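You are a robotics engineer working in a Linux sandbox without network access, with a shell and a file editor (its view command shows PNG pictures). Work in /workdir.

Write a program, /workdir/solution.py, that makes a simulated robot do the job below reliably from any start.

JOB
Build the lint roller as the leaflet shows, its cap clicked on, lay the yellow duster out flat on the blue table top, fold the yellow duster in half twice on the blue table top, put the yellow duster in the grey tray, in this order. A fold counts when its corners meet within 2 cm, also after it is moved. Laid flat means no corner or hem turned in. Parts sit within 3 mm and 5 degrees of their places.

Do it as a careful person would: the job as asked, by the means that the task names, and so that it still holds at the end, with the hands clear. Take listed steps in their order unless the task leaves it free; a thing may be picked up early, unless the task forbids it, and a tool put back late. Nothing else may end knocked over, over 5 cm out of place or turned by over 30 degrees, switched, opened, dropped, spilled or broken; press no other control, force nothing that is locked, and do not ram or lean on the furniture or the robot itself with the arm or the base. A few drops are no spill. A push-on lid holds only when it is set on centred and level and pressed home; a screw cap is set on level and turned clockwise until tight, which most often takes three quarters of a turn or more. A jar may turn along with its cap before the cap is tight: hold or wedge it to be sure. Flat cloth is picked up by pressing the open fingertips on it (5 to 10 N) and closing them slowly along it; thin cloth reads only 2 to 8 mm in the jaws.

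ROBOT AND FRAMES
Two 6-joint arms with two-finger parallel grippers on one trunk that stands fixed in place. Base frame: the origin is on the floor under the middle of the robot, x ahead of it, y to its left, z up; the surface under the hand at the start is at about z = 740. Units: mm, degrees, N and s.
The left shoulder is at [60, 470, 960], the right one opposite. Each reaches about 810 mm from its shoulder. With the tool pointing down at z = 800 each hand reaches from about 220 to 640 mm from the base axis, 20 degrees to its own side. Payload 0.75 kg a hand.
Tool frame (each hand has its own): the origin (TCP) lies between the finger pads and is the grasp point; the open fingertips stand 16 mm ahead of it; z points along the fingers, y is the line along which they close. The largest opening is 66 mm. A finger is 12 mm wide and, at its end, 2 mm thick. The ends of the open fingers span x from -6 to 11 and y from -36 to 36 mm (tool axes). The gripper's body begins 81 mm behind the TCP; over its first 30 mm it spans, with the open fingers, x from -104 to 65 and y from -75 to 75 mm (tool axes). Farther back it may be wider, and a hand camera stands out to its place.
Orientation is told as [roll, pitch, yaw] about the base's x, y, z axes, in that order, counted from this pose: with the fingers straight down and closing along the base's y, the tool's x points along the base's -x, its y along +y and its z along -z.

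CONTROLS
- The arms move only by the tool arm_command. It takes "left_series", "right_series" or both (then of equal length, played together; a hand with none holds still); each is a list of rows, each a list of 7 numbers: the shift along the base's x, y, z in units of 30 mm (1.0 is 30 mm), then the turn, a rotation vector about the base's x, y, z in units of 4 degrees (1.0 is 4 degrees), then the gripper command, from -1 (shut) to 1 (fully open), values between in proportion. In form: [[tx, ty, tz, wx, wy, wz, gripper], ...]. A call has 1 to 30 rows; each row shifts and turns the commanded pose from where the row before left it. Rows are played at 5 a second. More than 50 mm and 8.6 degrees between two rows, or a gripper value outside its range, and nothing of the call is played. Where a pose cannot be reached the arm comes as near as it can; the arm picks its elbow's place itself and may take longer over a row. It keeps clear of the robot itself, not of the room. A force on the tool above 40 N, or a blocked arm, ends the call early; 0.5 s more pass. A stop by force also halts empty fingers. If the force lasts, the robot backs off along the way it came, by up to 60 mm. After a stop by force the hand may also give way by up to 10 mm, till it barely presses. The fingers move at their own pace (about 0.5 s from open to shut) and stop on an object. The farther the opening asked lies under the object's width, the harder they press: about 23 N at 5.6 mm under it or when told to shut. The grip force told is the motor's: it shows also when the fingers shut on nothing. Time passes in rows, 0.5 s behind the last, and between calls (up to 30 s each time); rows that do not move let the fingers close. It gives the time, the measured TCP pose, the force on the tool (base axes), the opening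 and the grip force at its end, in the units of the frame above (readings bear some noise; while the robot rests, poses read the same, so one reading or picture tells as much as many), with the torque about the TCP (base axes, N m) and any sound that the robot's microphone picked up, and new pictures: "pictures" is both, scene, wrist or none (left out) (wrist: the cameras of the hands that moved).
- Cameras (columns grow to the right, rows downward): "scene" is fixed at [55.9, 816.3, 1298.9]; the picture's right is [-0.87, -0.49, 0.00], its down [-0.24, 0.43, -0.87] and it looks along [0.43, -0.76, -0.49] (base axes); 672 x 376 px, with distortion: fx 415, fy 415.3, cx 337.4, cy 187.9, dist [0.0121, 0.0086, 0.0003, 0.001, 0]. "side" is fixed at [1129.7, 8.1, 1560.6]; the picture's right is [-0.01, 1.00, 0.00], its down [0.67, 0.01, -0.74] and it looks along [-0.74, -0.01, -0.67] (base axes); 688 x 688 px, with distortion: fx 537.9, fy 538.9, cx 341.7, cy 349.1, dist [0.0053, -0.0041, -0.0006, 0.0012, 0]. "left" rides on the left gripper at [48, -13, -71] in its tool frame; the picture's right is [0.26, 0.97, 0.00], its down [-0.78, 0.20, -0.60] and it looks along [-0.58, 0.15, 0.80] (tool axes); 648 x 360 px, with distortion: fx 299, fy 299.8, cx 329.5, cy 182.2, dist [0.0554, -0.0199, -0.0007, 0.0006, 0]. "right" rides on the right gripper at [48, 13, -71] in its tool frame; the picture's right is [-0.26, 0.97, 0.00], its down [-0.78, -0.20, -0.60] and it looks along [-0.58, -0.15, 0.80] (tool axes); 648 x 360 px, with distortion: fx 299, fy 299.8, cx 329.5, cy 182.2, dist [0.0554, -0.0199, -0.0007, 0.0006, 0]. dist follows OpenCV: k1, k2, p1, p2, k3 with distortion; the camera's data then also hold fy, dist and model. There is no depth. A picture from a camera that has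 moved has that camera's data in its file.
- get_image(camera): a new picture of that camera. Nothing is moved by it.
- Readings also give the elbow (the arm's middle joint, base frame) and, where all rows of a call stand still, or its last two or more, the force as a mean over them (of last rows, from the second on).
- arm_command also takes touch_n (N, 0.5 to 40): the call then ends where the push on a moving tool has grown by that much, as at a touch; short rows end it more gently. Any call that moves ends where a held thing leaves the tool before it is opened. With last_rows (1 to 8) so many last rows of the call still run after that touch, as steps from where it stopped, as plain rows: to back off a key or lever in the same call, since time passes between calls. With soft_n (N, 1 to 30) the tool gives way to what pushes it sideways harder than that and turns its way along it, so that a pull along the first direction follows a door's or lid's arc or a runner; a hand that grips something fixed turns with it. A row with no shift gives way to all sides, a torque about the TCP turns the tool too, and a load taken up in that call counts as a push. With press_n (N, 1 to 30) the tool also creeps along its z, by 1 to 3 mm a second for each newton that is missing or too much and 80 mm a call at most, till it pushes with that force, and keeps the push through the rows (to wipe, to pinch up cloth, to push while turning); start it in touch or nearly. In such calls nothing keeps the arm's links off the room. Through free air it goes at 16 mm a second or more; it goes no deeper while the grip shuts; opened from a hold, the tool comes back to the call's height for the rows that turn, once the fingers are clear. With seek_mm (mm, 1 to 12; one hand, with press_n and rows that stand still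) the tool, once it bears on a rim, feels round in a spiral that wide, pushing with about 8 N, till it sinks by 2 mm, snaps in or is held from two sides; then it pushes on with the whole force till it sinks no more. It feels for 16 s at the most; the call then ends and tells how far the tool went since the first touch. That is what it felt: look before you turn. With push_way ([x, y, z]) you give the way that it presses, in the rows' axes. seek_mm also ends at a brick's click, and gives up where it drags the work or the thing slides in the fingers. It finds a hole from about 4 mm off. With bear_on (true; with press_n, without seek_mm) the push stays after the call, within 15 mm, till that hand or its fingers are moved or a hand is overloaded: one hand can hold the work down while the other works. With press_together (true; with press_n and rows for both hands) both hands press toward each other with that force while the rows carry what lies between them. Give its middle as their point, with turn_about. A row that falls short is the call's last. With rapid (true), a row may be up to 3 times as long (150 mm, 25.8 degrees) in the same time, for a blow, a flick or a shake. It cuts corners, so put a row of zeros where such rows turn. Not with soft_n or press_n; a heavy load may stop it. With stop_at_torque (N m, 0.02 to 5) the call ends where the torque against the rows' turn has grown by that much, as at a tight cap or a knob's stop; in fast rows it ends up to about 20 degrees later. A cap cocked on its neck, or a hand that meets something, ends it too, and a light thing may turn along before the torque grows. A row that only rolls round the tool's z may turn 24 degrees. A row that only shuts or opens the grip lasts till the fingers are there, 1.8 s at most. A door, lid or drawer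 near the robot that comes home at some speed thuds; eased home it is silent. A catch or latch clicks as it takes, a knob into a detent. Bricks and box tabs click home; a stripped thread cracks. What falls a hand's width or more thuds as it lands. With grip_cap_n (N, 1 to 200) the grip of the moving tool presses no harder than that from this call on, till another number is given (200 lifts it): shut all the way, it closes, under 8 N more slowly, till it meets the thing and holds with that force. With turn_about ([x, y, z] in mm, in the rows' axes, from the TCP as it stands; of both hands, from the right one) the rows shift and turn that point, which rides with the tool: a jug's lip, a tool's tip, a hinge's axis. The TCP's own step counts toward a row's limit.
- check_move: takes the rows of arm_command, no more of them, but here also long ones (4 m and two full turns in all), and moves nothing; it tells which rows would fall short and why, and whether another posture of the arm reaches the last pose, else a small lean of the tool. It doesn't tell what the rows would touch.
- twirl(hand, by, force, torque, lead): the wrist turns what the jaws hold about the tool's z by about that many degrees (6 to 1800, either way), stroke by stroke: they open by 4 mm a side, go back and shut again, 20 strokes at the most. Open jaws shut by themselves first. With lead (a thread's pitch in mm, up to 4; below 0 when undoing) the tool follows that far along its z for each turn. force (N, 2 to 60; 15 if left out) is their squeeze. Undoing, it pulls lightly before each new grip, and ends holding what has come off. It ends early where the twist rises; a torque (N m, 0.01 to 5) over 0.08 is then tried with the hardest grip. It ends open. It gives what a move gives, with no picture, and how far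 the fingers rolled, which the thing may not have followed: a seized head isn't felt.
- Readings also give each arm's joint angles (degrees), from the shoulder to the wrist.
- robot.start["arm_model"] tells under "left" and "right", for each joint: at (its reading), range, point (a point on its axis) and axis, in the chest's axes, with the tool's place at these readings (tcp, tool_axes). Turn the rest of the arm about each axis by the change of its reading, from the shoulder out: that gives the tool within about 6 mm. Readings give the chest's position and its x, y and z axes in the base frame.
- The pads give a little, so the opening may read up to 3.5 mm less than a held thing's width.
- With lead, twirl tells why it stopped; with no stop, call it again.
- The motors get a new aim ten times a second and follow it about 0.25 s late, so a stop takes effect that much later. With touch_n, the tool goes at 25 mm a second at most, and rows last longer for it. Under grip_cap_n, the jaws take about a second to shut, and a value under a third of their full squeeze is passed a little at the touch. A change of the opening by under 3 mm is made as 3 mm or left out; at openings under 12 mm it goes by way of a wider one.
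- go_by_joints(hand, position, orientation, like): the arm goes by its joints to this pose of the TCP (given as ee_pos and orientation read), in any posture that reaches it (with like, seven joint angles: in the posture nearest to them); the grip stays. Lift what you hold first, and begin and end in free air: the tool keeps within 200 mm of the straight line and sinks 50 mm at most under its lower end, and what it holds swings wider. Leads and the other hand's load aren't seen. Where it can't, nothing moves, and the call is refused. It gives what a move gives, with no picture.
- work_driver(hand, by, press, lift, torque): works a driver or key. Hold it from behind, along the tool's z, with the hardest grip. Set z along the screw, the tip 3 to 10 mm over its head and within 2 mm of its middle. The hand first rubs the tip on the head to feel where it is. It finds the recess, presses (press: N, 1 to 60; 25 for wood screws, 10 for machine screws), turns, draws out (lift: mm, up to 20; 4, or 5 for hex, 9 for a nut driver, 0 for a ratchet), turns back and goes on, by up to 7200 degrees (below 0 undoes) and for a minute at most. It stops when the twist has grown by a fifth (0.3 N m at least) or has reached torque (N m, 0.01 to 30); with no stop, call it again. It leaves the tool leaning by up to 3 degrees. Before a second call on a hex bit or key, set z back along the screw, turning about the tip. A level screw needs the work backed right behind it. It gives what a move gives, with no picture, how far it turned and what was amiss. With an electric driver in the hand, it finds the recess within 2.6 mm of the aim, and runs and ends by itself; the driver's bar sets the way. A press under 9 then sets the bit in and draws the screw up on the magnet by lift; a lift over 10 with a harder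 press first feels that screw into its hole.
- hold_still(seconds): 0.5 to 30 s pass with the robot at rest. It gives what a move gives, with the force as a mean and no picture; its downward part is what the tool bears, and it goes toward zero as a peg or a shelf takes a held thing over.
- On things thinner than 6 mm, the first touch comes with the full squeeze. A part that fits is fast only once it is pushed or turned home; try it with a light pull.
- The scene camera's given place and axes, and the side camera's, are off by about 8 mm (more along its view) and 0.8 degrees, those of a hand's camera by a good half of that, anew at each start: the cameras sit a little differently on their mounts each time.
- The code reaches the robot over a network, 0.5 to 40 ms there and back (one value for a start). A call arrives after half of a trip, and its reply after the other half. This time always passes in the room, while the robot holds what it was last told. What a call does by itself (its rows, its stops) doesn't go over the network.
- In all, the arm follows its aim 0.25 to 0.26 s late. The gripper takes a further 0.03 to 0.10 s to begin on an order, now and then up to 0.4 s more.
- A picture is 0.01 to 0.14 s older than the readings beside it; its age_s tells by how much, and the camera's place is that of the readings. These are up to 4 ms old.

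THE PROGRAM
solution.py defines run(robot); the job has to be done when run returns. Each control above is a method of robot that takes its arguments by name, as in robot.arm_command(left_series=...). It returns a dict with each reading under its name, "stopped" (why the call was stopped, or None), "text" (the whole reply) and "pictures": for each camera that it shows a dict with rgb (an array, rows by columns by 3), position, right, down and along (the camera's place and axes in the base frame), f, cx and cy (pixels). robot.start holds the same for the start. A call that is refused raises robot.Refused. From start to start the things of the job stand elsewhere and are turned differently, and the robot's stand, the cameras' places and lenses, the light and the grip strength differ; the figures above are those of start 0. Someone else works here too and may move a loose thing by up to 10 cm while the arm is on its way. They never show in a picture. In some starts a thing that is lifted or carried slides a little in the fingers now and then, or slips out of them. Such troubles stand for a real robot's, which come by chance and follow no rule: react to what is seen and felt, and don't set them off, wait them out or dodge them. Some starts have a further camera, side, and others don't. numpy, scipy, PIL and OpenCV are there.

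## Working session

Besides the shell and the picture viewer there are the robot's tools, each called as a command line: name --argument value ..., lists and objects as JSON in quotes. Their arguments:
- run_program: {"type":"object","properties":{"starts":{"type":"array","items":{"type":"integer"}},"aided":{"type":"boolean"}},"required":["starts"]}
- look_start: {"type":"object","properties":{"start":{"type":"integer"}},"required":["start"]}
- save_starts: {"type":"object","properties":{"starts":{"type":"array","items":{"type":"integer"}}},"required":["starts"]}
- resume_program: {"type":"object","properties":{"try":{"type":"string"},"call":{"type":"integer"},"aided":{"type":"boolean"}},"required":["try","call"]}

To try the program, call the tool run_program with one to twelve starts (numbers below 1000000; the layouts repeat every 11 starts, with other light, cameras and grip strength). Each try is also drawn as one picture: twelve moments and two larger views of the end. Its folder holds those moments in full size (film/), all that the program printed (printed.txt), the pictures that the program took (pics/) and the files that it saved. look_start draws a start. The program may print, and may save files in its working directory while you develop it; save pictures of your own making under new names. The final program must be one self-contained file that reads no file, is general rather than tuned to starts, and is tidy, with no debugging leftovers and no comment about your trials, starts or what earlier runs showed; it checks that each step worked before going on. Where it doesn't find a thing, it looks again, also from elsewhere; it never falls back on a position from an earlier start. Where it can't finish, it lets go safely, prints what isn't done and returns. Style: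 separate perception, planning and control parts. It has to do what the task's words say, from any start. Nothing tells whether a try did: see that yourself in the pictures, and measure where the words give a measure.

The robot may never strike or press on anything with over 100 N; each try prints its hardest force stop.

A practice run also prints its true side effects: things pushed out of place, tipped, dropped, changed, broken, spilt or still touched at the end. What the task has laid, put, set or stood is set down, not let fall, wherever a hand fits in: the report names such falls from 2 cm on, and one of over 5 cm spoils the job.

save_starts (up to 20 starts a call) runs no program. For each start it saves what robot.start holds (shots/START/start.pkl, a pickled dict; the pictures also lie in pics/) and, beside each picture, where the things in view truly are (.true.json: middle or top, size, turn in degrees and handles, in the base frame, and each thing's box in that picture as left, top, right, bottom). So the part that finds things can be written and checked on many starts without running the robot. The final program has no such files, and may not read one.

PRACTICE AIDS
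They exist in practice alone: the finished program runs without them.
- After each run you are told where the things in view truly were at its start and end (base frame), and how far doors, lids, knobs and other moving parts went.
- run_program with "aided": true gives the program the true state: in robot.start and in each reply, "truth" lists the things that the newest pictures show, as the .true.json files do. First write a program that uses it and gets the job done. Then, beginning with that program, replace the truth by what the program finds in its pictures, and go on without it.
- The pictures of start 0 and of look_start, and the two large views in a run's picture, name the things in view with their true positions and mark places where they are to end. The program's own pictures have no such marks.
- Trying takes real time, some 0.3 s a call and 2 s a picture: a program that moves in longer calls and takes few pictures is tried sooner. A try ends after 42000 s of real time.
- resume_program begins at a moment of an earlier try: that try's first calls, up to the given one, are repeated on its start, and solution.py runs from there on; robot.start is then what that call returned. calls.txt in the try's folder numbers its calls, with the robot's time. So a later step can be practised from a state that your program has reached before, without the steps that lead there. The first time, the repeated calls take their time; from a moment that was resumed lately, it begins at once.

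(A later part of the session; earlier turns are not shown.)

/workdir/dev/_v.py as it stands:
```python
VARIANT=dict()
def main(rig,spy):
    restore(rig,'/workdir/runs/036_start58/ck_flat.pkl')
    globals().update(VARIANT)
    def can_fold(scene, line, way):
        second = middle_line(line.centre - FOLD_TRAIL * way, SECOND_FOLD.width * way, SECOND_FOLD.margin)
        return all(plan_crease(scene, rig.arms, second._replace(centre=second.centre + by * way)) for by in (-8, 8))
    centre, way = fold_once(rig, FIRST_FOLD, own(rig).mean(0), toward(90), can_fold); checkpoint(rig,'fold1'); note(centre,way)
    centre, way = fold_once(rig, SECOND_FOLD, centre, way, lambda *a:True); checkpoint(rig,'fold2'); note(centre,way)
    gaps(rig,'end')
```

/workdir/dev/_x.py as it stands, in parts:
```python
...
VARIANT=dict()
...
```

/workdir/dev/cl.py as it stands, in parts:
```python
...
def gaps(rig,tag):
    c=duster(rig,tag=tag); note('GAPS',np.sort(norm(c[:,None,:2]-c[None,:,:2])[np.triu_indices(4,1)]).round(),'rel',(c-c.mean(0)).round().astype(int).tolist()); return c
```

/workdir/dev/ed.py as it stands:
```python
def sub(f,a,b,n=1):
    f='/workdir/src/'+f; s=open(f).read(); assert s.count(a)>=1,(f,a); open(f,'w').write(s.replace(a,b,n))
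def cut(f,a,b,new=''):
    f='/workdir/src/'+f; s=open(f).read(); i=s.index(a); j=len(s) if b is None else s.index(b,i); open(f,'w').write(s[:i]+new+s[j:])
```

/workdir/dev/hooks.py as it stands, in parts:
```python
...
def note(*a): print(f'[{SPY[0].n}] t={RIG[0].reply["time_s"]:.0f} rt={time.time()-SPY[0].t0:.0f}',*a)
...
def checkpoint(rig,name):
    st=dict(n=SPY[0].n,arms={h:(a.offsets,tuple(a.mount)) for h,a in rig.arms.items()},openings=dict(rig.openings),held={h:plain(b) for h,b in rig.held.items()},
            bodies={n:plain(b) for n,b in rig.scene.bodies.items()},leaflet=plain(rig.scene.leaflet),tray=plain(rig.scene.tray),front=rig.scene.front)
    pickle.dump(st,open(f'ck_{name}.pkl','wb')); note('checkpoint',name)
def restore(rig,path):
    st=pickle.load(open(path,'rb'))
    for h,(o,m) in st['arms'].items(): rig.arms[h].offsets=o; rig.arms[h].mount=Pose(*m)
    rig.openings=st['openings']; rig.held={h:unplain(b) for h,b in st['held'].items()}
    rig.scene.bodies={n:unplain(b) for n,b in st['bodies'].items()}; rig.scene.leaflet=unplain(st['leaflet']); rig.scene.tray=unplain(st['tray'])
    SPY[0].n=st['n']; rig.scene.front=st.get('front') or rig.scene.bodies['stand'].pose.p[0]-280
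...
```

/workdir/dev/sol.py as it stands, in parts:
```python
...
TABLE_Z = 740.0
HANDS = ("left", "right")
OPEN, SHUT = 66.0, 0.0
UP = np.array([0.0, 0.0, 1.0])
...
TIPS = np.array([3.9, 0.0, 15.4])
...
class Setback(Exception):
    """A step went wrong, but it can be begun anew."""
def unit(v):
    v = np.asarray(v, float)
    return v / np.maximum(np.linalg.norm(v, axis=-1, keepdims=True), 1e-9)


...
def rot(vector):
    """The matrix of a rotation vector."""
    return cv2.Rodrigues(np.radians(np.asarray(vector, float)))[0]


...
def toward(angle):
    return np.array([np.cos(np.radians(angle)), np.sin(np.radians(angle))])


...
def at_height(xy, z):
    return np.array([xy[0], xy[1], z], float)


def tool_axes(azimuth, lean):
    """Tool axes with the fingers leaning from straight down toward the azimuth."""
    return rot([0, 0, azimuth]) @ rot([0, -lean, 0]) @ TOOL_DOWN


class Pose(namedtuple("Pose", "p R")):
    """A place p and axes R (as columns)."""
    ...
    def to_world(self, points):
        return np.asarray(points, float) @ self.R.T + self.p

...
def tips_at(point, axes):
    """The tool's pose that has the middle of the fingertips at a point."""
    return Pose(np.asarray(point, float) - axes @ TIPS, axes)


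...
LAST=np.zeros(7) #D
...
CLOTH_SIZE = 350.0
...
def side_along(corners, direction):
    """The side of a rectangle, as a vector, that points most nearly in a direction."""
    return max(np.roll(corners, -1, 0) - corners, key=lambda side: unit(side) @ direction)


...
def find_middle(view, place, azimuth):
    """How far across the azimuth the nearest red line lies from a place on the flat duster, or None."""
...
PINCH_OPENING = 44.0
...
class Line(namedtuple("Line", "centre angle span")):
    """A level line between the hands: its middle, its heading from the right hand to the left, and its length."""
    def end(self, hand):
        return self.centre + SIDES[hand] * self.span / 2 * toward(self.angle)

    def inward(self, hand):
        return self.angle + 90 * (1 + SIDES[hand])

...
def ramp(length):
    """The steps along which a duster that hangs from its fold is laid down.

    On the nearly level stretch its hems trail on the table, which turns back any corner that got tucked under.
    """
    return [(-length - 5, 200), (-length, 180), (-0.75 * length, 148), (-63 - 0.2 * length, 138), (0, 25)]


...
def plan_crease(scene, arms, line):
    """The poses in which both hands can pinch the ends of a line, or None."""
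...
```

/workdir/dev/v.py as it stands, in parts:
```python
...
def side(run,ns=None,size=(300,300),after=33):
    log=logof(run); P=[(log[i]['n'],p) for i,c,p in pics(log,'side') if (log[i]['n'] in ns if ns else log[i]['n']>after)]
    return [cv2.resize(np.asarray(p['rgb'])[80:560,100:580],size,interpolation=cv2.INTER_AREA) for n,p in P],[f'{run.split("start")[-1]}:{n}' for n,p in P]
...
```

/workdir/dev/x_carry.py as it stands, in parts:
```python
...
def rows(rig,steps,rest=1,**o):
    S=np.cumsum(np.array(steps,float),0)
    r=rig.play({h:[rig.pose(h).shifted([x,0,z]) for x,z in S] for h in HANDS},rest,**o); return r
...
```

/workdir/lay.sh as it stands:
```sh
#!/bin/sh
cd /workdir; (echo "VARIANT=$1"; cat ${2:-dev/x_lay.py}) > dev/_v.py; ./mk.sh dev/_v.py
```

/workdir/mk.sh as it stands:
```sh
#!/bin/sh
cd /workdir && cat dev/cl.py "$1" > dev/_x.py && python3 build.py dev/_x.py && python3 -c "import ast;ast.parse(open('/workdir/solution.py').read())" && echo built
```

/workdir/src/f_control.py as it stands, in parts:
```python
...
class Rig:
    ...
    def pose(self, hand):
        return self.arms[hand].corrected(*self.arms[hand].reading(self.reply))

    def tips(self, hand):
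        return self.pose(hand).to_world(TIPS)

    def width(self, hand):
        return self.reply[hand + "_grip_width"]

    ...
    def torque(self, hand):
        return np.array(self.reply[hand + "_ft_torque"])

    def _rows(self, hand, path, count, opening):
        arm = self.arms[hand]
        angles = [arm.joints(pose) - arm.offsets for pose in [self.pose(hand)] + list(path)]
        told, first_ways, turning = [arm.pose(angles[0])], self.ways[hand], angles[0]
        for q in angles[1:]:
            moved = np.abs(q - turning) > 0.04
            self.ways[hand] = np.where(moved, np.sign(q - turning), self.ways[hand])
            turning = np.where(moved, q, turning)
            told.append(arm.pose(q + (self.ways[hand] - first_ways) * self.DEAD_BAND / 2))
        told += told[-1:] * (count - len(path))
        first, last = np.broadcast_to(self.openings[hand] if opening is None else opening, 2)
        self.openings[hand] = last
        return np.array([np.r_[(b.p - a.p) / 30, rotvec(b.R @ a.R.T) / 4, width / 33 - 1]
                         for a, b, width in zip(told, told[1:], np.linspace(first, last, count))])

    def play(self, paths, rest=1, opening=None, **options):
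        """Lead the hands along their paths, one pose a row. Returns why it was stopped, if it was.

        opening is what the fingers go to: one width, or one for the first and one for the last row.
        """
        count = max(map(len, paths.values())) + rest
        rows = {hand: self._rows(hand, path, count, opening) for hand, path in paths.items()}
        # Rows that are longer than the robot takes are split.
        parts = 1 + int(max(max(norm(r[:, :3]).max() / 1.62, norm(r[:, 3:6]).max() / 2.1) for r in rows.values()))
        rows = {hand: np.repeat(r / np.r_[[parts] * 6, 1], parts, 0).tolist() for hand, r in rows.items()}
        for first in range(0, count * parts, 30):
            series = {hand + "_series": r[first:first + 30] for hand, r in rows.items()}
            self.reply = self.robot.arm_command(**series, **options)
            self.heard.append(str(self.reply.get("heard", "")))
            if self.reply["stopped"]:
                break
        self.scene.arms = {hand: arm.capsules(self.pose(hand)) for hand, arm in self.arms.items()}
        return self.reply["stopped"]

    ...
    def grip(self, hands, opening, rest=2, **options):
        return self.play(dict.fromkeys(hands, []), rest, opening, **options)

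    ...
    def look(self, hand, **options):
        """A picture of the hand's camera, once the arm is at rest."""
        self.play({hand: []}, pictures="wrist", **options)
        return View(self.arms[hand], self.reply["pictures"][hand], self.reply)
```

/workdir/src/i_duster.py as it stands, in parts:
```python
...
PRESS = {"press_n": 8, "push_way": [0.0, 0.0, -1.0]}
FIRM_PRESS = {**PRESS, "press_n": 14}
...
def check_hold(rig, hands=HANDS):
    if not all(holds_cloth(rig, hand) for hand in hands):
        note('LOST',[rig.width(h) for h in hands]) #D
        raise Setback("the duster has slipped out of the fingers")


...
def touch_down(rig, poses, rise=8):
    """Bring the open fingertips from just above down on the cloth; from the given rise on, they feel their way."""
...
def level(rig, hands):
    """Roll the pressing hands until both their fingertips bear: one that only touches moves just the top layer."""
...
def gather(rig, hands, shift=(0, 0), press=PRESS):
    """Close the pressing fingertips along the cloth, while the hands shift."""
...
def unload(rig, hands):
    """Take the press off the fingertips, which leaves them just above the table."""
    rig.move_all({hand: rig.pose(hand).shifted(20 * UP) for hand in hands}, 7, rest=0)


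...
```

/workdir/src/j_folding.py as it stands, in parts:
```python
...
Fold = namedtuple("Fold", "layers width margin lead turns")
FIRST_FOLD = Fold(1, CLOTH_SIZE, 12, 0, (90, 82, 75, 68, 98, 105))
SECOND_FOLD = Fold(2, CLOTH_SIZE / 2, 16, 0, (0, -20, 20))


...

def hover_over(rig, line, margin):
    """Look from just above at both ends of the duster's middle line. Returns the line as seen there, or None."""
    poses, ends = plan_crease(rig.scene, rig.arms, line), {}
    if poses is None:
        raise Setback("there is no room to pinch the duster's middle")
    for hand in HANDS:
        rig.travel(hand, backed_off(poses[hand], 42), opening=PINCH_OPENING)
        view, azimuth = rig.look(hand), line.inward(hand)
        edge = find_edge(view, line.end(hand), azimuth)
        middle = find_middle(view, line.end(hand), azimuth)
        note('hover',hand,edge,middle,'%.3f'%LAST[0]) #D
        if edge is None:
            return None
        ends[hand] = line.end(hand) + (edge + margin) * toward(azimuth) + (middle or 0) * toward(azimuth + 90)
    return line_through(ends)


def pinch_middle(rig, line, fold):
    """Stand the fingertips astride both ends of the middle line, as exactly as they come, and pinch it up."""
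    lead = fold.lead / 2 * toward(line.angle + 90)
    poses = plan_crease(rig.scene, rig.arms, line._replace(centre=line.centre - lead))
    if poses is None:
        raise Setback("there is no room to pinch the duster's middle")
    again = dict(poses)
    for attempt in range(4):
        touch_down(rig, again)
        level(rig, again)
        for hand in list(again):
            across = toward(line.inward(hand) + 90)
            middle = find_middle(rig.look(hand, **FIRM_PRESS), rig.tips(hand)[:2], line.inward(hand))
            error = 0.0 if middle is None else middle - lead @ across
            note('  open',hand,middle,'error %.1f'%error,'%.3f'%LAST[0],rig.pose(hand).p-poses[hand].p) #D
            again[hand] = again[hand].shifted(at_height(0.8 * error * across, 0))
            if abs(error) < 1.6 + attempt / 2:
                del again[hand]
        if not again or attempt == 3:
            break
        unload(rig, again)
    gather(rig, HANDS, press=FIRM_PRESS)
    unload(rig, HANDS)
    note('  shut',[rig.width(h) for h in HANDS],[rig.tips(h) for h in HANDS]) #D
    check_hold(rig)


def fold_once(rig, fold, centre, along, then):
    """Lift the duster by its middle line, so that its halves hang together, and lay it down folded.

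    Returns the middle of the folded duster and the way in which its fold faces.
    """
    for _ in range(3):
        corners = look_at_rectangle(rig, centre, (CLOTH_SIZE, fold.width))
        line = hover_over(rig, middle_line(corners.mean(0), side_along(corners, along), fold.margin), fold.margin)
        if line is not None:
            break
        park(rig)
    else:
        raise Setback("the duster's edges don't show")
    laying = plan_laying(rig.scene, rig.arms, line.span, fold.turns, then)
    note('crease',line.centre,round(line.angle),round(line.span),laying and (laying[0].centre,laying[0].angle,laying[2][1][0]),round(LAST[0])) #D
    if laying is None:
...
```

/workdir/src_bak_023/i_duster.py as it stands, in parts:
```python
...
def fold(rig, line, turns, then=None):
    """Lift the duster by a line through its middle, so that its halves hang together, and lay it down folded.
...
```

```bash
cd /workdir && cat src/a_geometry.py | sed -n 1,242p; cat dev/ed.py; cat dev/last.py
```

```text
"""Build a lint roller, then spread a duster, fold it twice and put it in a tray.

The program has five parts: geometry, perception, planning, control and the job.
Lengths are in mm and angles in degrees, in the robot's base frame unless told otherwise.
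"""
from collections import namedtuple
from copy import copy
from itertools import product

import cv2
import numpy as np
from scipy.optimize import least_squares
from scipy.spatial.transform import Rotation

# ======================================================================================
# Geometry
# ======================================================================================

TABLE_Z = 740.0
HANDS = ("left", "right")
OPEN, SHUT = 66.0, 0.0
UP = np.array([0.0, 0.0, 1.0])
TOOL_DOWN = np.diag([-1.0, 1.0, -1.0])
TIPS = np.array([3.9, 0.0, 15.4])


class Failure(Exception):
    """A step of the job can't be done."""


class Setback(Exception):
    """A step went wrong, but it can be begun anew."""


def unit(v):
    v = np.asarray(v, float)
    return v / np.maximum(np.linalg.norm(v, axis=-1, keepdims=True), 1e-9)


def norm(v):
    return np.linalg.norm(v, axis=-1)


def rot(vector):
    """The matrix of a rotation vector."""
    return cv2.Rodrigues(np.radians(np.asarray(vector, float)))[0]


def rotvec(matrix):
    return np.degrees(Rotation.from_matrix(matrix).as_rotvec())


def turn_between(a, b):
    """The least rotation that takes direction a to direction b."""
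    axis = np.cross(a, b)
    return rot(unit(axis) * np.degrees(np.arctan2(norm(axis), np.dot(a, b))))


def heading(v):
    return np.degrees(np.arctan2(v[1], v[0]))


def toward(angle):
    return np.array([np.cos(np.radians(angle)), np.sin(np.radians(angle))])


def wrap(angle):
    return (angle + 180) % 360 - 180


def at_height(xy, z):
    return np.array([xy[0], xy[1], z], float)


def tool_axes(azimuth, lean):
    """Tool axes with the fingers leaning from straight down toward the azimuth."""
    return rot([0, 0, azimuth]) @ rot([0, -lean, 0]) @ TOOL_DOWN


class Pose(namedtuple("Pose", "p R")):
    """A place p and axes R (as columns)."""

    def __matmul__(self, other):
        return Pose(self.p + self.R @ other.p, self.R @ other.R)

    def inverse(self):
        return Pose(-self.p @ self.R, self.R.T)

    def to_world(self, points):
        return np.asarray(points, float) @ self.R.T + self.p

    def to_local(self, points):
        return (np.asarray(points, float) - self.p) @ self.R

    def shifted(self, by):
        return Pose(self.p + by, self.R)

    def nudged(self, step):
        """Shifted by step[:3] and turned by step[3:], both in its own axes."""
        return self @ Pose(np.asarray(step[:3], float), rot(step[3:]))

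    def step_to(self, other):
        change = self.inverse() @ other
        return np.r_[change.p, rotvec(change.R)]


def between(a, b, share):
    """The pose that lies by that share along the straight way from pose a to pose b."""
    return a.nudged(share * a.step_to(b))


def upright(xy, z=TABLE_Z):
    return Pose(at_height(xy, z), np.eye(3))


def tips_at(point, axes):
    """The tool's pose that has the middle of the fingertips at a point."""
    return Pose(np.asarray(point, float) - axes @ TIPS, axes)


def distance_to_segment(points, a, b):
    share = np.clip((points - a) @ (b - a) / max((b - a) @ (b - a), 1e-9), 0, 1)
    return norm(points - a - share[..., None] * (b - a))


class Arm:
    """The kinematics of one arm, with the calibration of its joints and its camera."""

    UPPER = np.array([60.0, 0.0, 300.0])
    FOREARM, HAND = 300.0, 199.75
    LIMITS = np.array([[-170, -98, 22, -120, 18, -168], [170, 66, 170, 120, 121, 168]])
    LINK_TO_TOOL = np.array([[0.0, 0, 1], [0, 1, 0], [-1, 0, 0]])

    def __init__(self, hand):
        self.hand = hand
        self.side = side = 1 if hand == "right" else -1
        self.shoulder = np.array([60.0, -470.0 * side, 960.0])
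        self.offsets = np.zeros(6)
        along = unit([-0.5766, -0.1527 * side, 0.8026])
        right = unit(np.cross([0, 0, side], along) * side * -1)
        self.mount = Pose(np.array([48.1, 12.7 * side, -71.4]),
                          np.column_stack([right, np.cross(along, right), along]))

    def links(self, q):
        """The elbow, the wrist and the tool's pose at the joint angles q."""
        waist = rot([0, 0, self.side * q[0]])
        elbow = self.shoulder + waist @ rot([0, q[1], 0]) @ self.UPPER
        forearm = waist @ rot([0, q[1] + q[2] - 90, 0])
        wrist = elbow + self.FOREARM * forearm[:, 0]
        axes = (forearm @ rot([self.side * q[3], 0, 0]) @ rot([0, q[4], 0])
                @ rot([self.side * q[5], 0, 0]) @ self.LINK_TO_TOOL)
        return elbow, wrist, Pose(wrist + self.HAND * axes[:, 2], axes)

    def pose(self, q):
        return self.links(q)[2]

    def joints(self, pose):
        """The joint angles for a tool pose, with the arm stretched where it is too far."""
        span = pose.p - self.HAND * pose.R[:, 2] - self.shoulder
        upper = norm(self.UPPER)
        length = np.clip(norm(span), 20, upper + self.FOREARM - 1e-6)
        rise = np.degrees(np.arcsin(unit(span)[2]))
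        at_shoulder, at_wrist = (np.degrees(np.arccos((a * a + length ** 2 - b * b) / (2 * a * length)))
                                 for a, b in ((upper, self.FOREARM), (self.FOREARM, upper)))
        lift = np.degrees(np.arctan2(self.UPPER[2], self.UPPER[0])) - rise - at_shoulder
        dip = at_wrist - rise
        m = (rot([0, 0, heading(span)]) @ rot([0, dip, 0])).T @ pose.R @ self.LINK_TO_TOOL.T
        return np.array([self.side * heading(span), lift, dip + 90 - lift,
                         self.side * heading([-m[2, 0], m[1, 0]]),
                         np.degrees(np.arccos(np.clip(m[0, 0], -1, 1))),
                         self.side * heading([m[0, 2], m[0, 1]])])

    def leeway(self, pose):
        """How far the joints are from their limits at a tool pose; below zero it is out of reach."""
        q = self.joints(pose) - self.offsets
        return min((q - self.LIMITS[0]).min(), (self.LIMITS[1] - q).min())

    def at_ease(self, pose):
        """Whether a tool pose is far enough within reach for the arm's sag to do no harm."""
        return norm(pose.p - self.HAND * pose.R[:, 2] - self.shoulder) < 582 and self.joints(pose)[4] < 115

    def capsules(self, pose):
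        """The arm at a tool pose as segments with radii."""
        elbow, wrist, _ = self.links(self.joints(pose))
        hand = [((0, 0, -200), (0, 0, -100), 45), ((0, -65, -90), (0, 65, -90), 32),
                ((-90, 0, -115), (55, 0, -90), 36), ((0, 0, -80), (4, 0, 0), 25)]
        return [(elbow, wrist, 45)] + [(*pose.to_world([a, b]), radius) for a, b, radius in hand]

    def reading(self, reply):
        """The joint angles and the tool's pose as the motors tell them."""
        q = np.delete(np.array(reply[self.hand + "_joint angles"], float), 2)
        turn = Rotation.from_euler("xyz", reply[self.hand + "_orientation"], degrees=True)
        return q, Pose(np.array(reply[self.hand + "_ee_pos"], float), turn.as_matrix() @ TOOL_DOWN)

    def corrected(self, q, told, play=0.0):
        """Where the tool truly is when the motors tell q and the pose told."""
        return self.pose(q + self.offsets + play) @ self.pose(q).inverse() @ told

    def outward(self, point):
        return heading(np.asarray(point)[:2] - self.shoulder[:2])


# A finger's cross sections in the tool frame: z, the span in x, the span in y beyond the opening.
FINGER_SECTIONS = [(15.4, (-0.9, 8.7), (0, 2.2)), (-30, (-19, 21), (3, 22)), (-40, (-28, 31), (3, 28)),
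                   (-52, (-26, 29), (3, 28)), (-66, (-19, 21), (3, 27))]
# The spans of the gripper's rail, back plate, bracket, front block, motor and wrist in the tool frame.
GRIPPER_BOXES = [((-17, 17), (-75, 75), (-100, -76)), ((-35, 33), (-75, 75), (-101, -98)),
                 ((-38, -20), (-13, 13), (-135, -87)), ((-115, -58), (-24, 24), (-138, -97)),
                 ((-35, 15), (-22, 22), (-135, -100)), ((-33, 33), (-33, 33), (-225, -135))]


def finger_blocks(opening):
    """The corners of the convex pieces of both fingers, in the tool frame."""
    return [np.array([[x, side * (opening / 2 + y), z] for z, xs, ys in pair for x in xs for y in ys])
            for side in (-1, 1) for pair in zip(FINGER_SECTIONS, FINGER_SECTIONS[1:])]


# The roller's parts as stacks of round or ten-sided prisms (radius, bottom, top, sides),
# with the further circles (radius, height) that show on them.
Shape = namedtuple("Shape", "prisms circles")
SHAPES = {
    "holder": Shape([(36.0, 0, 5, 0), (16.4, 5, 48.7, 0)], []),
    "handle": Shape([(10.9, 48.7, 97.2, 0), (28.0, 97.2, 101.2, 0), (5.0, 101.2, 210.5, 0)], [(3.4, 213.4)]),
    "ring": Shape([(16.35, 0.6, 11.55, 0)], [(5.7, 12)]),
    "drum": Shape([(18.15, 0, 88, 10)], [(5.2, 88)]),
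    "roll": Shape([(23.5, 0, 100, 0)], [(19.7, 100)]),
    "cap": Shape([(22.0, 0.3, 3, 0), (10.5, 3, 17.2, 0)], []),
    "cover": Shape([(27.2, 0, 125, 0)], []),
}
SHAPES["stand"] = Shape(SHAPES["holder"].prisms + SHAPES["handle"].prisms, SHAPES["handle"].circles)
PARTS = ("ring", "drum", "roll", "cap", "cover")

# A body's pose has its origin in the middle of its foot and its z along its axis.
Body = namedtuple("Body", "name pose")


def height_of(name):
    return SHAPES[name].prisms[-1][2]


def radius_of(name):
    return max(prism[0] for prism in SHAPES[name].prisms)
def sub(f,a,b,n=1):
    f='/workdir/src/'+f; s=open(f).read(); assert s.count(a)>=1,(f,a); open(f,'w').write(s.replace(a,b,n))
def cut(f,a,b,new=''):
    f='/workdir/src/'+f; s=open(f).read(); i=s.index(a); j=len(s) if b is None else s.index(b,i); open(f,'w').write(s[:i]+new+s[j:])
import sys,re,glob; sys.path.insert(0,'/workdir/dev')
from v import *
run=sorted(glob.glob('/workdir/runs/*'))[-1].split('/')[-1]
print(re.sub(r' t=\d+ rt=\d+','',''.join(l[:210].rstrip()+'\n' for l in open(f'/workdir/runs/{run}/out.txt') if not re.match('(left|right)(_|$)',l))))
log=logof(run); kinds=sys.argv[1].split(',') if len(sys.argv)>1 else ['left','right']
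ims=[];lab=[]
for k in kinds:
    for i,c,p in pics(log,k):
        if log[i]['tag'].startswith('main') and 'gaze' not in log[i]['tag']:
            im=np.asarray(p['rgb']); im=im[::-1,::-1][40:300,150:490] if c in('left','right') else im[170:430,130:470] if c=='side' else im[60:320,150:490]
            ims.append(cv2.resize(im,(300,230),interpolation=cv2.INTER_AREA)); lab.append(f'{log[i]["n"]}{c[0]}')
if ims: mont([cv2.resize(i,(250,192),interpolation=cv2.INTER_AREA) for i in ims],cols=6,labels=lab)
```

```bash
cd /workdir && cat dev/x_f2.py; cat dev/x_f5.py; cat runs/049_start58/out.txt | tail -60; grep -n "opening=(\|(SHUT\|, SHUT)" src/*.py
```

```text
def find_corner(view, guess, ways):
    edges=[find_edge(view, guess+12*a+16*b, heading(a)) for a,b in (ways,ways[::-1])]
    return None if None in edges else guess+sum((12+e)*a for e,a in zip(edges,ways))
def edge_axes(inward,layers,az,lean): return rot((1.7+1.3*layers)*at_height(toward(heading(inward)-90),0))@tool_axes(az,lean)
def first_fold(rig,V):
    centre=own(rig).mean(0); fold=FIRST_FOLD
    corners = look_at_rectangle(rig, centre, (CLOTH_SIZE, fold.width))
    line = hover_over(rig, middle_line(corners.mean(0), side_along(corners, toward(90)), fold.margin), fold.margin)
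    poses = plan_crease(rig.scene, rig.arms, line._replace(centre=line.centre - fold.lead / 2 * toward(line.angle + 90)))
    touch_down(rig, poses); gather(rig, poses); check_hold(rig)
    way=toward(-90); laid=Line(np.array([V['xn']+175,V['yc']-FOLD_TRAIL]),180,line.span); steps=ramp(260)
    line, (back, height) = line_between(rig)._replace(span=line.span - 3), steps[0]
    rig.lead(line.stops(way, [(0, 60), (0, height)]), 15)
    skew=np.array([-V['skew']/265,0]); way=way-skew
    rig.lead(swing(line, laid._replace(centre=laid.centre + back * way), height), 20, rest=3)
    rig.lead(laid.stops(way, steps[1:]), 15)
    release(rig, HANDS, 20); park(rig)
    return np.array([V['xn']+175,V['yc']])
def second_fold(rig,V,centre):
    corners=look_at_rectangle(rig,centre,(350,175))
    axis=side_along(corners,toward(0)); way=unit(axis); across=toward(heading(way)+90); M=V['margin']; leans=dict(zip(HANDS,V['leans']))
    near=corners[np.argsort(corners@way)[:2]]; near=dict(zip(HANDS,near[np.argsort(-near@across)]))
    def stance(h,c): return tips_at(at_height(c+(FLAP-22)*way-SIDES[h]*M*across,TABLE_Z),edge_axes(way,2,heading(way)-90*SIDES[h],leans[h]))
    for h in HANDS:
        note(h,suits(rig.scene,rig.arms[h],stance(h,near[h])))
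        rig.travel(h,backed_off(stance(h,near[h]),42),opening=PINCH_OPENING)
        c=find_corner(rig.look(h),near[h],(way,-SIDES[h]*across)); note('corner',h,near[h],c)
        if c is not None: near[h]=c
    poses={h:stance(h,near[h]) for h in HANDS}
    touch_down(rig,poses,12)
    for h in HANDS: rig.look(h,**PRESS); note('down',h,rig.pose(h).p-poses[h].p)
    gather(rig,poses,22*way)
    for h in HANDS: rig.look(h); note('shut',h,rig.tips(h),rig.width(h))
    duster(rig,tag='gripped')
    def stops(line,steps,way): return {h:[Pose(at_height(line.end(h)+s*way,TABLE_Z+z),tool_axes(line.inward(h),leans[h])) for s,z in steps] for h in HANDS}
    line=line_between(rig)
    rig.lead(stops(line,[(0,40),(-25,V['H']*.6),(-25,V['H'])],way),12)
    duster(rig,tag='drawn')
    rig.lead(stops(line,[(V['fwd'],145)],way),12)
    c=duster(rig,tag='upright'); note([rig.tips(h) for h in HANDS],[rig.width(h) for h in HANDS])
    views=[rig.look(h) for h in HANDS]
    sil=Silhouette(views,line.centre+[100,-160],line.centre+[400,160],1.0,CLOTH_Z+2); show(sil,'target')
    far=c[np.argsort(c[:,2])[:2],:2].mean(0); note('true far',far)
    ends={'left':far,'right':far-175*across}
    ends={h:sil.tip(unit(way+SIDES[h]*across)) for h in HANDS}; note('seen',ends)
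    def goal(): 
        l=line_through(ends); w=toward(l.angle-90); return Line(l.centre-V['short']*w,l.angle,line.span),w
    g,w=goal()
    rig.lead(stops(g,[(-95,118),(-50,78),(-22,40)],w),12)
    duster(rig,tag='hover')
    for h in HANDS:
        c=find_corner(rig.look(h),ends[h],(-w,-SIDES[h]*across)); note('target',h,ends[h],c)
        if c is not None: ends[h]=c
    g,w=goal()
    rig.lead(stops(g,[(-8,22),(0,V['low'])],w),6)
    duster(rig,tag='landed')
    for h in HANDS: rig.look(h); note(h,rig.tips(h),g.end(h))
    rig.move_all({h:rig.pose(h).shifted(at_height(12*w,0)) for h in HANDS},2.5,rest=0,opening=(SHUT,24))
    duster(rig,tag='opened')
    rig.move_all({h:backed_off(rig.pose(h),80) for h in HANDS},10)
    park(rig)
    return look_at_rectangle(rig,g.centre-60*w,(175,175),CLOTH_Z+6)
def transport(rig,V,corners):
    tray=rig.scene.tray; way=-tray.R[:2,1]
    ends=corners[np.argsort(corners@way)[2:]]; inward=unit(side_along(corners,-way)); az=heading(inward)-90
    pose=tips_at(at_height(ends.mean(0)+(V['flap3']-V['open3']/2)*inward,TABLE_Z),edge_axes(inward,4,az,0))
    note(suits(rig.scene,rig.arms['right'],pose))
    rig.travel('right',pose.shifted(50*UP),opening=PINCH_OPENING)
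    touch_down(rig,{'right':pose},16); rig.look('right',**PRESS)
    gather(rig,['right'],22*inward); rig.look('right'); note('w',rig.width('right'))
    duster(rig,tag='scooped')
    a=rig.tips('right')[:2]; b=tray.p[:2]+(87.5-V['flap3']+10)*way; az=heading(way)+90
    rig.lead({'right':[stop(*(a+15*way),TABLE_Z+35,az),stop(*(a+45*way),TABLE_Z+58,az)]},8); rig.look('right'); duster(rig,tag='up')
    rig.lead({'right':[stop(*(b-110*way),TABLE_Z+58,az)]},12); duster(rig,tag='half')
    rig.lead({'right':[stop(*(b-60*way),TABLE_Z+45,az),stop(*b,TABLE_Z+22,az)]},12); duster(rig,tag='in'); rig.look('right')
    release(rig,['right'],30)
    look_at_rectangle(rig,tray.p[:2],(175,175),TRAY_FLOOR+8)
def main(rig,spy):
    restore(rig,'/workdir/runs/036_start58/ck_flat.pkl')
    V=dict(xn=264,yc=-110,skew=45,margin=16,leans=(36,32),H=170,fwd=30,short=30,low=12,flap3=34,open3=44); V.update(VARIANT)
    transport(rig,V,second_fold(rig,V,first_fold(rig,V)))
def find_corner(view, guess, ways):
    edges=[find_edge(view, guess+12*a+16*b, heading(a)) for a,b in (ways,ways[::-1])]
    return None if None in edges else guess+sum((12+e)*a for e,a in zip(edges,ways))
def edge_axes(inward,layers,az,lean): return rot((1.7+1.3*layers)*at_height(toward(heading(inward)-90),0))@tool_axes(az,lean)
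def transport(rig,V,corners):
    tray=rig.scene.tray; way=-tray.R[:2,1]
    ends=corners[np.argsort(corners@way)[2:]]; inward=unit(side_along(corners,-way)); az=heading(inward)-90
    pose=tips_at(at_height(ends.mean(0)+(V['flap3']-V['open3']/2)*inward,TABLE_Z),edge_axes(inward,4,az,0))
    note(suits(rig.scene,rig.arms['right'],pose))
    rig.travel('right',pose.shifted(50*UP),opening=PINCH_OPENING)
    touch_down(rig,{'right':pose},16); rig.look('right',**PRESS)
    gather(rig,['right'],22*inward); rig.look('right'); note('w',rig.width('right'))
    duster(rig,tag='scooped')
    a=rig.tips('right')[:2]; b=tray.p[:2]+(87.5-V['flap3']+10)*way; az=heading(way)+90
    rig.lead({'right':[stop(*(a+15*way),TABLE_Z+35,az),stop(*(a+45*way),TABLE_Z+58,az)]},8); rig.look('right'); duster(rig,tag='up')
    rig.lead({'right':[stop(*(b-110*way),TABLE_Z+58,az)]},12); duster(rig,tag='half')
    rig.lead({'right':[stop(*(b-60*way),TABLE_Z+45,az),stop(*b,TABLE_Z+22,az)]},12); duster(rig,tag='in'); rig.look('right')
    release(rig,['right'],30)
    look_at_rectangle(rig,tray.p[:2],(175,175),TRAY_FLOOR+8)

def first_fold(rig,V):
    centre=own(rig).mean(0); fold=FIRST_FOLD
    corners = look_at_rectangle(rig, centre, (CLOTH_SIZE, fold.width))
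    line = hover_over(rig, middle_line(corners.mean(0), side_along(corners, toward(90)), fold.margin), fold.margin)
    poses = plan_crease(rig.scene, rig.arms, line._replace(centre=line.centre - V['lead'] / 2 * toward(line.angle + 90)))
    touch_down(rig, poses); gather(rig, poses); check_hold(rig)
    way=toward(180); line=line_between(rig)._replace(span=line.span - 3); steps=ramp(V['ramp'])
    laid=Line(np.array([V['xc']+22,line.centre[1]]),90,line.span)
    rig.lead(line.stops(way, [(0, 60), (0, 200)]), 15); duster(rig,tag='lifted')
    rig.lead(laid.stops(way, steps[:1]), 15, rest=3)
    rig.lead(laid.stops(way, steps[1:]), 15)
    release(rig, HANDS, 20); park(rig)
    return laid.centre-FOLD_TRAIL*way
def second_fold(rig,V,centre):
    corners=look_at_rectangle(rig,centre,(350,175)); h='right'
    way=unit(side_along(corners,toward(90))); out=toward(heading(way)-90); az=heading(out)
    corner=corners[(corners@(out-way)).argmax()]
    stance=lambda c: tips_at(at_height(c+(FLAP-22)*way-V['margin']*out,TABLE_Z),edge_axes(way,2,az,0))
    note(suits(rig.scene,rig.arms[h],stance(corner)))
    rig.travel(h,backed_off(stance(corner),60),opening=PINCH_OPENING)
    c=find_corner(rig.look(h),corner,(way,-out)); note('corner',corner,c)
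    if c is not None: corner=c
    touch_down(rig,{h:stance(corner)},12); rig.look(h,**PRESS); note('down',rig.pose(h).p-stance(corner).p)
    gather(rig,[h],22*way); rig.look(h); a=rig.tips(h)[:2]; note('shut',a,rig.width(h)); duster(rig,tag='gripped')
    margin=(corner-a)@out; flap=(a-corner)@way; note('margin',margin,'flap',flap)
    go=lambda p,steps,pace=12: rig.lead({h:[stop(*(p+s*way),TABLE_Z+z,az) for s,z in steps]},pace)
    go(a,[(0,40),(-V['back']*.6,V['H']*.7),(-V['back'],V['H'])]); duster(rig,tag='drawn')
    go(a,[(55-V['back'],145)]); c=duster(rig,tag='upright')
    far=c[np.argsort(c[:,2])[:2],:2].mean(0)
    v=gaze(rig,'left',[far-20*way-20*out],260,-60); 
    t=find_corner(v[0],far,(-way,-out)) if v else None; note('target',far,t); park(rig,['left'])
    g=far-margin*out-V['short']*way
    go(g,[(-95,118),(-50,78),(-22,40)]); duster(rig,tag='hover'); note('own',find_corner(rig.look(h),far,(-way,-out)))
    go(g,[(-8,22),(0,V['low'])],6); duster(rig,tag='landed'); rig.look(h); note(rig.tips(h),g)
    rig.move(h,rig.pose(h).shifted(at_height(12*way,0)),2.5,rest=0,opening=(SHUT,24))
    rig.move(h,backed_off(rig.pose(h),80),10)
    return look_at_rectangle(rig,far-87*way-87*out,(175,175),CLOTH_Z+6)
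def main(rig,spy):
    restore(rig,'/workdir/runs/036_start58/ck_flat.pkl')
    V=dict(xc=295,ramp=240,lead=7,margin=55,back=70,H=170,short=30,low=14,flap3=34,open3=44); V.update(VARIANT)
    transport(rig,V,second_fold(rig,V,first_fold(rig,V)))
[711] t=1080 rt=7 RECT (350.0, 350.0) sides [349.7 351.4 354.7 357.5] faults [3.  4.4] [[582, 126, 746], [574, -223, 743], [222, -223, 741], [229, 133, 741]] open 1.0 top 749.0 
[711] t=1080 rt=7 GAPS [349.1 352.  353.1 356.1 495.7 501.4]
[713] t=1086 rt=14 hover left -12.5 -6.5 0.121
[715] t=1092 rt=18 hover right -16.5 4.5 0.125
[715] t=1092 rt=21 crease [395.4 -52. ] 88 332 (array([ 386. , -166.5]), 180, -260) 0
[730] t=1111 rt=61 level {'left': '1.9:-50 0.8:-51 0.3:-16 -0.4:22 0.0:-32 -0.3:25', 'right': '1.4:-57 0.4:-26 -0.1:19 0.3:-36 0.0:-10 0.0:-0'}
[731] t=1112 rt=64   open left -5.0 error -5.0 0.145 [ 7.6 -5.5  2.3]
[732] t=1113 rt=67   open right 3.5 error 3.5 0.150 [5.7 4.5 1.4]
[740] t=1122 rt=97 level {'left': '0.6:-57 0.2:-8', 'right': '0.4:-45 0.0:6'}
[741] t=1123 rt=100   open left 5.5 error 5.5 0.109 [-3.5 -3.1  2.4]
[742] t=1124 rt=104   open right -5.0 error -5.0 0.138 [-0.4  1.7  1.4]
[753] t=1137 rt=144 level {'left': '0.8:-49 0.4:-15 -0.4:31 -0.1:-6 -0.0:-12', 'right': '0.5:-44 -0.1:14 0.5:-53 0.5:-34 0.2:-6'}
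[754] t=1138 rt=148   open left 2.0 error 2.0 0.137 [ 2.7 -2.4  2.4]
[755] t=1139 rt=152   open right -4.0 error -4.0 0.133 [3.4 2.4 1.3]
[765] t=1151 rt=199 level {'right': '0.8:-53 0.3:-18 -0.4:31 0.3:-40 0.2:-11'}
[766] t=1152 rt=203   open right -1.5 error -1.5 0.119 [8.  2.1 1.3]
[769] t=1164 rt=246   shut [2.6, 2.6] [array([399.6, 115.6, 742.7]), array([ 394.8, -219.7,  748. ])]
[771] t=1167 rt=261 lifted [[412, 132, 770], [409, -219, 773], [403, -223, 773], [404, 131, 770]] open 0.1 top 949.0 
[771] t=1167 rt=261 checkpoint lifted1
[773] t=1173 rt=281 turned [[206, 121, 783], [556, 112, 766], [562, 104, 765], [206, 110, 783]] open 0.09 top 958.0 
[775] t=1178 rt=303 folded [[210, -4, 743], [565, -4, 743], [573, -14, 743], [215, -10, 741]] open 0.48 top 787.0 
[779] t=1192 rt=317 checkpoint fold1
[779] t=1192 rt=317 [ 386. -101.] [-0. -1.]
[786] t=1200 rt=326 RECT (350.0, 175.0) sides [355.  176.  359.  176.5] faults [10.7  8.2] [[210, -4, 743], [564, -4, 743], [573, -14, 743], [215, -10, 741]] open 0.51 top 760.0 
[786] t=1200 rt=326 GAPS [  8.1  13.5 349.1 354.  358.  363.1]
[788] t=1207 rt=332 hover left -15.0 0.0 0.067
[790] t=1213 rt=337 hover right -10.0 -3.0 0.052
[790] t=1213 rt=338 crease [390.  -87.4] 91 138 (array([290.5, -26. ]), 90, -260) 1
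[798] t=1225 rt=381 level {'left': '0.5:-37 0.4:-13 -0.1:4', 'right': '-0.5:41 0.0:-3 0.0:5'}
[799] t=1226 rt=385   open left 3.0 error 3.0 0.054 [ 3.6 -7.1  6. ]
[800] t=1226 rt=390   open right 1.5 error 1.5 0.098 [1.6 3.9 4.8]
[808] t=1236 rt=445 level {'left': '0.2:-36 0.1:-7'}
[809] t=1237 rt=448   open left 0.5 error 0.5 0.054 [ 6.5 -5.9  6.2]
[812] t=1252 rt=567   shut [2.3, 2.6] [array([392.8, -19. , 746.8]), array([ 386.1, -158.4,  747.5])]
[814] t=1256 rt=591 lifted [[364, -20, 765], [420, -41, 769], [423, -84, 741], [387, -62, 741]] open 0.09 top 954.0 
[814] t=1256 rt=591 checkpoint lifted2
[816] t=1259 rt=612 turned [[541, 63, 785], [593, 45, 791], [548, -20, 741], [544, -7, 741]] open 0.1 top 960.0 
[818] t=1264 rt=648 folded [[423, 62, 741], [443, 37, 744], [461, -31, 741], [426, -42, 741]] open 0.27 top 789.0 
[822] t=1285 rt=681 checkpoint fold2
[822] t=1285 rt=681 [356. -26.] [-1.  0.]
[823] t=1285 rt=682 end [[423, 62, 741], [443, 38, 744], [461, -30, 741], [426, -42, 741]] open 0.31 top 774.0 
[823] t=1285 rt=682 GAPS [ 31.  37.  70.  82. 100. 104.] rel [[-15, 55, -1], [5, 31, 2], [23, -37, -1], [-12, -49, -1]]
src/h_roller.py:55:    rig.grip([BUILDER], SHUT)
src/i_duster.py:94:    if rig.play(paths, 0, (PINCH_OPENING, SHUT), **press):
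src/i_duster.py:95:        rig.grip(hands, (min(map(rig.width, hands)), SHUT), 4, **press)
src/i_duster.py:96:    rig.grip(hands, SHUT)
src/i_duster.py:140:    rig.grip(hands, (SHUT, opening), 1 + int(opening / 6.5))
src/i_duster.py:273:                     rest=0, opening=(SHUT, PINCH_OPENING + 4), **PRESS)
```

```bash
cd /workdir && cp -r src src_bak_049 && python3 - <<'E'
import sys; sys.path.insert(0,'dev')
from ed import *
sub('f_control.py','''    def _rows(self, hand, path, count, opening):''','''    def _rows(self, hand, path, count, opening, gradually):''')
sub('f_control.py','''        first, last = np.broadcast_to(self.openings[hand] if opening is None else opening, 2)
        self.openings[hand] = last
''','''        last = self.openings[hand] = self.openings[hand] if opening is None else opening
        first = self.width(hand) if gradually else last
''')
sub('f_control.py','''    def play(self, paths, rest=1, opening=None, **options):''','''    def play(self, paths, rest=1, opening=None, gradually=False, **options):''')
sub('f_control.py','''        opening is what the fingers go to: one width, or one for the first and one for the last row.
''','''        The fingers go to the opening at once, or gradually over all the rows.
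''')
sub('f_control.py','self._rows(hand, path, count, opening) for','self._rows(hand, path, count, opening, gradually) for')
sub('i_duster.py','''    if rig.play(paths, 0, (PINCH_OPENING, SHUT), **press):
        rig.grip(hands, (min(map(rig.width, hands)), SHUT), 4, **press)''','''    if rig.play(paths, 0, SHUT, gradually=True, **press):
        rig.grip(hands, SHUT, 4, gradually=True, **press)''')
sub('i_duster.py','rig.grip(hands, (SHUT, opening), 1 + int(opening / 6.5))','rig.grip(hands, opening, 1 + int(opening / 6.5), gradually=True)')
sub('i_duster.py','rest=0, opening=(SHUT, PINCH_OPENING + 4), **PRESS)','rest=0, opening=PINCH_OPENING + 4, gradually=True, **PRESS)')
cut('j_folding.py','def pinch_middle','def fold_once','''def rolled(pose, by):
    """A pose turned about the level line between its fingertips."""
    return tips_at(pose.to_world(TIPS), rot(by * unit(np.cross(pose.R[:, 1], UP))) @ pose.R)


def pinch_middle(rig, line, fold):
    """Pinch up the middle line at both its ends.

    The crease comes to lie halfway between the fingertips. So one of them is set down first,
    and the opening is chosen to put the other as far from the red line on its other side.
    """
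    lead = fold.lead / 2 * toward(line.angle + 90)
    poses = plan_crease(rig.scene, rig.arms, line._replace(centre=line.centre - lead))
    if poses is None:
        raise Setback("there is no room to pinch the duster's middle")
    touch_down(rig, {hand: rolled(pose, ROLL) for hand, pose in poses.items()}, 10)
    paths = {}
    for hand in HANDS:
        azimuth = line.azimuth(hand)
        across = toward(azimuth + 90)
        middle = find_middle(rig.look(hand, **PRESS), rig.tips(hand)[:2], line.inward(hand))
        error = 0.0 if middle is None else (middle * toward(line.inward(hand) + 90) - lead) @ across
        note('  open',hand,middle,'error %.1f'%error,'%.3f'%LAST[0],rig.pose(hand).p-poses[hand].p,rig.width(hand),rig.torque(hand)) #D
        paths[hand] = np.clip(error, -8, 8)
    for hand, error in paths.items():
        rig.openings[hand] = rig.width(hand) + 2 * error
        shifted = rig.pose(hand).shifted(at_height(error * toward(line.azimuth(hand) + 90), 0))
        paths[hand] = [shifted] * 3 + [rolled(shifted, -ROLL * share) for share in (0.4, 0.8, 1)]
    rig.play(paths, 0, **PRESS)
    level(rig, HANDS)
    for hand in HANDS: note('  level',hand,find_middle(rig.look(hand, **FIRM_PRESS), rig.tips(hand)[:2], line.inward(hand)),rig.openings[hand],rig.width(hand),rig.tips(hand)) #D
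    gather(rig, HANDS, press=FIRM_PRESS)
    unload(rig, HANDS)
    note('  shut',[rig.width(h) for h in HANDS],[rig.tips(h) for h in HANDS]) #D
    [rig.look(h) for h in HANDS] #D
    check_hold(rig)


''')
sub('j_folding.py','SECOND_FOLD = Fold(2, CLOTH_SIZE / 2, 16, 0, (0, -20, 20))','SECOND_FOLD = Fold(2, CLOTH_SIZE / 2, 16, 0, (0, -20, 20))\nROLL = 6')
sub('j_folding.py','def hover_over(rig, line, margin):','def hover_over(rig, line, margins):')
sub('j_folding.py','(edge + margin) * toward','(edge + margins[hand]) * toward')
sub('j_folding.py','side_along(corners, along), fold.margin), fold.margin)','side_along(corners, along), fold.margin), MARGINS or dict.fromkeys(HANDS, fold.margin))')
sub('j_folding.py','ROLL = 6','ROLL = 6\nMARGINS = None')
E
python3 -c "
import numpy as np
R=np.diag([-1.,1,-1]); print(np.cross(R[:,1],[0,0,1]))"
cat > dev/x_g2.py <<'E'
def main(rig,spy):
    restore(rig,'/workdir/runs/036_start58/ck_flat.pkl')
    globals().update(VARIANT)
    centre, way = fold_once(rig, SECOND_FOLD, np.array([386.,-101]), np.array([0,-1.]), lambda *a:True); checkpoint(rig,'fold2'); note(centre,way)
    gaps(rig,'end')
E
grep -n "def restore" -A22 dev/*.py | head -60; ./lay.sh "dict(MARGINS=dict(left=34,right=14))" dev/x_g2.py
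```

```text
[1. 0. 0.]
dev/hooks.py:38:def restore(rig,path):
dev/hooks.py-39-    st=pickle.load(open(path,'rb'))
dev/hooks.py-40-    for h,(o,m) in st['arms'].items(): rig.arms[h].offsets=o; rig.arms[h].mount=Pose(*m)
dev/hooks.py-41-    rig.openings=st['openings']; rig.held={h:unplain(b) for h,b in st['held'].items()}
dev/hooks.py-42-    rig.scene.bodies={n:unplain(b) for n,b in st['bodies'].items()}; rig.scene.leaflet=unplain(st['leaflet']); rig.scene.tray=unplain(st['tray'])
dev/hooks.py-43-    SPY[0].n=st['n']; rig.scene.front=st.get('front') or rig.scene.bodies['stand'].pose.p[0]-280
dev/hooks.py-44-def run(robot):
dev/hooks.py-45-    sys.stdout=open('out.txt','w',buffering=1)
dev/hooks.py-46-    spy=SPY[0]=Spy(robot); rig=RIG[0]=Rig(spy)
dev/hooks.py-47-    try: main(rig,spy)
dev/hooks.py-48-    except Exception: traceback.print_exc(file=sys.stdout)
dev/hooks.py-49-    pickle.dump(spy.log,open('log.pkl','wb'))
built
```

resume_program --try "049_start58" --call 779 --aided true

```text
start 58: the program ran to its end; ended at 1272 s after 41 calls; force stops 0; side effects: none; picture: runs/050_start58/film.png
truly, at the start (base frame, mm): roller drum middle [322.0, 168.0, 784.0], turned -48.0 degrees; bearing ring middle [306.0, 338.0, 746.0], turned -147.0 degrees; fresh lint roll middle [402.0, 222.0, 790.0], turned 15.0 degrees; roller cover middle [610.0, 371.0, 802.0], turned -35.0 degrees; roller end cap middle [212.0, 192.0, 749.0], turned 137.0 degrees; yellow duster middle [517.0, -117.0, 762.0], its own corners [[605.0, -31.0, 768.0], [506.0, -91.0, 741.0], [398.0, -151.0, 741.0], [585.0, -128.0, 768.0]], 20% lying open; blue table top top [560.0, -45.0, 740.0], turned -90.0 degrees; tray top [390.0, -390.0, 744.0], turned -90.0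 degrees; lint roller handle middle [490.0, 225.0, 849.0], turned -90.0 degrees
truly, at the end (base frame, mm): roller cover middle [488.0, 224.0, 903.0], turned 15.0 degrees; yellow duster middle [348.0, -23.0, 746.0], its own corners [[411.0, 76.0, 741.0], [421.0, 73.0, 746.0], [438.0, 61.0, 745.0], [434.0, 51.0, 741.0]], 27% lying open; blue table top top [560.0, -45.0, 740.0], turned -90.0 degrees; tray top [390.0, -390.0, 744.0], turned -90.0 degrees; grey tray middle [390.0, -390.0, 755.0], turned -90.0 degrees; lint roller handle middle [489.0, 225.0, 849.0], turned -90.0 degrees
```

```bash
cd /workdir && python3 dev/last.py left,right,side
```

```text
[710] RECT (350.0, 175.0) sides [352.4 176.2 360.6 176.3] faults [11.6  8.1] [[210, -4, 743], [564, -4, 743], [573, -14, 743], [215, -10, 741]] open 0.51 top 760.0
[710] GAPS [  8.1  13.5 349.1 354.  358.  363.1]
[712] hover left -15.0 0.5 0.068
[714] hover right -9.5 -2.5 0.057
[714] crease [390.  -97.1] 91 121 (array([290.5, -26. ]), 90, -260) 0
[721]   open left 2.0 error 2.0 0.059 [-0.9 -3.1  8.8] 43.9 [ 0.   0.3 -0.1]
[722]   open right -3.0 error -3.0 0.046 [3.5 2.5 7. ] 43.2 [ 0.1 -0.  -0. ]
[726] level {'left': '0.5:-42 0.1:-14 -0.1:6', 'right': '-1.4:49 -0.5:17 -0.3:2'}
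[727]   level left -1.0 47.9 47.9 [395.1 -45.  746.6]
[728]   level right -0.5 37.2 37.3 [ 399.  -150.9  745. ]
[731]   shut [3.3, 2.0] [array([393.7, -37.5, 747. ]), array([ 391.1, -157.8,  748.6])]
[735] lifted [[364, -8, 776], [413, -19, 774], [409, -32, 755], [380, -35, 754]] open 0.08 top 946.0
[735] checkpoint lifted2
[737] turned [[536, 73, 789], [579, 67, 797], [573, 58, 776], [557, 53, 774]] open 0.07 top 958.0
[739] folded [[415, 77, 741], [424, 74, 746], [442, 61, 745], [437, 52, 741]] open 0.24 top 788.0
[743] checkpoint fold2
[743] [356. -26.] [-1.  0.]
[744] end [[411, 76, 741], [421, 73, 746], [438, 61, 745], [434, 51, 741]] open 0.27 top 771.0
[744] GAPS [10. 11. 21. 26. 31. 34.] rel [[-15, 11, -2], [-5, 8, 3], [12, -4, 2], [8, -14, -2]]
```

View /workdir/view/m.png

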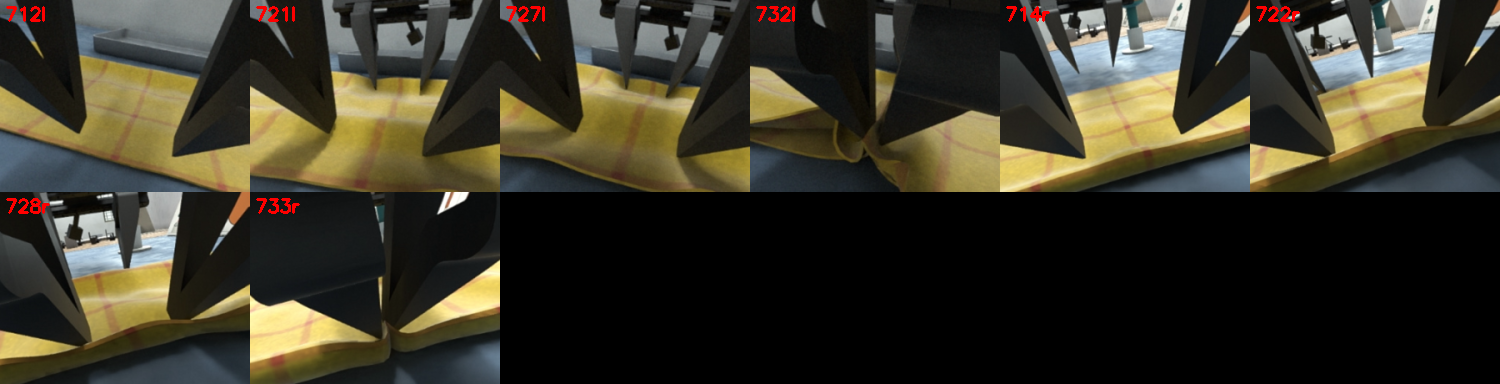

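```bash
cd /workdir && cat > dev/x_g2.py <<'E'
def main(rig,spy):
    restore(rig,'/workdir/runs/036_start58/ck_flat.pkl')
    globals().update(VARIANT)
    def stops(self, way, steps):
        return {hand: [Pose(at_height(self.end(hand) + shift * way, TABLE_Z + height), tool_axes(self.azimuth(hand), LEAN[hand])) for shift, height in steps] for hand in HANDS}
    Line.stops=stops
    if FACE: Line.azimuth=lambda self,hand: self.inward(FACE)
    globals()['plan_crease']=lambda scene,arms,line: {h:tips_at(at_height(line.end(h),TABLE_Z),tool_axes(line.azimuth(h),LEAN[h])) for h in HANDS}
    globals()['plan_laying']=lambda scene,arms,span,turns,then: (Line(np.array([290.,-80]),90,span),toward(180),ramp(240))
    centre, way = fold_once(rig, SECOND_FOLD, np.array([386.,-101]), np.array([0,-1.]), lambda *a:True); checkpoint(rig,'fold2'); note(centre,way)
    gaps(rig,'end')
E
./lay.sh "dict(MARGINS=dict(left=28,right=28),FACE='right',LEAN=dict(left=0,right=26),PINCH_OPENING=52.0)" dev/x_g2.py
```

```text
built
```

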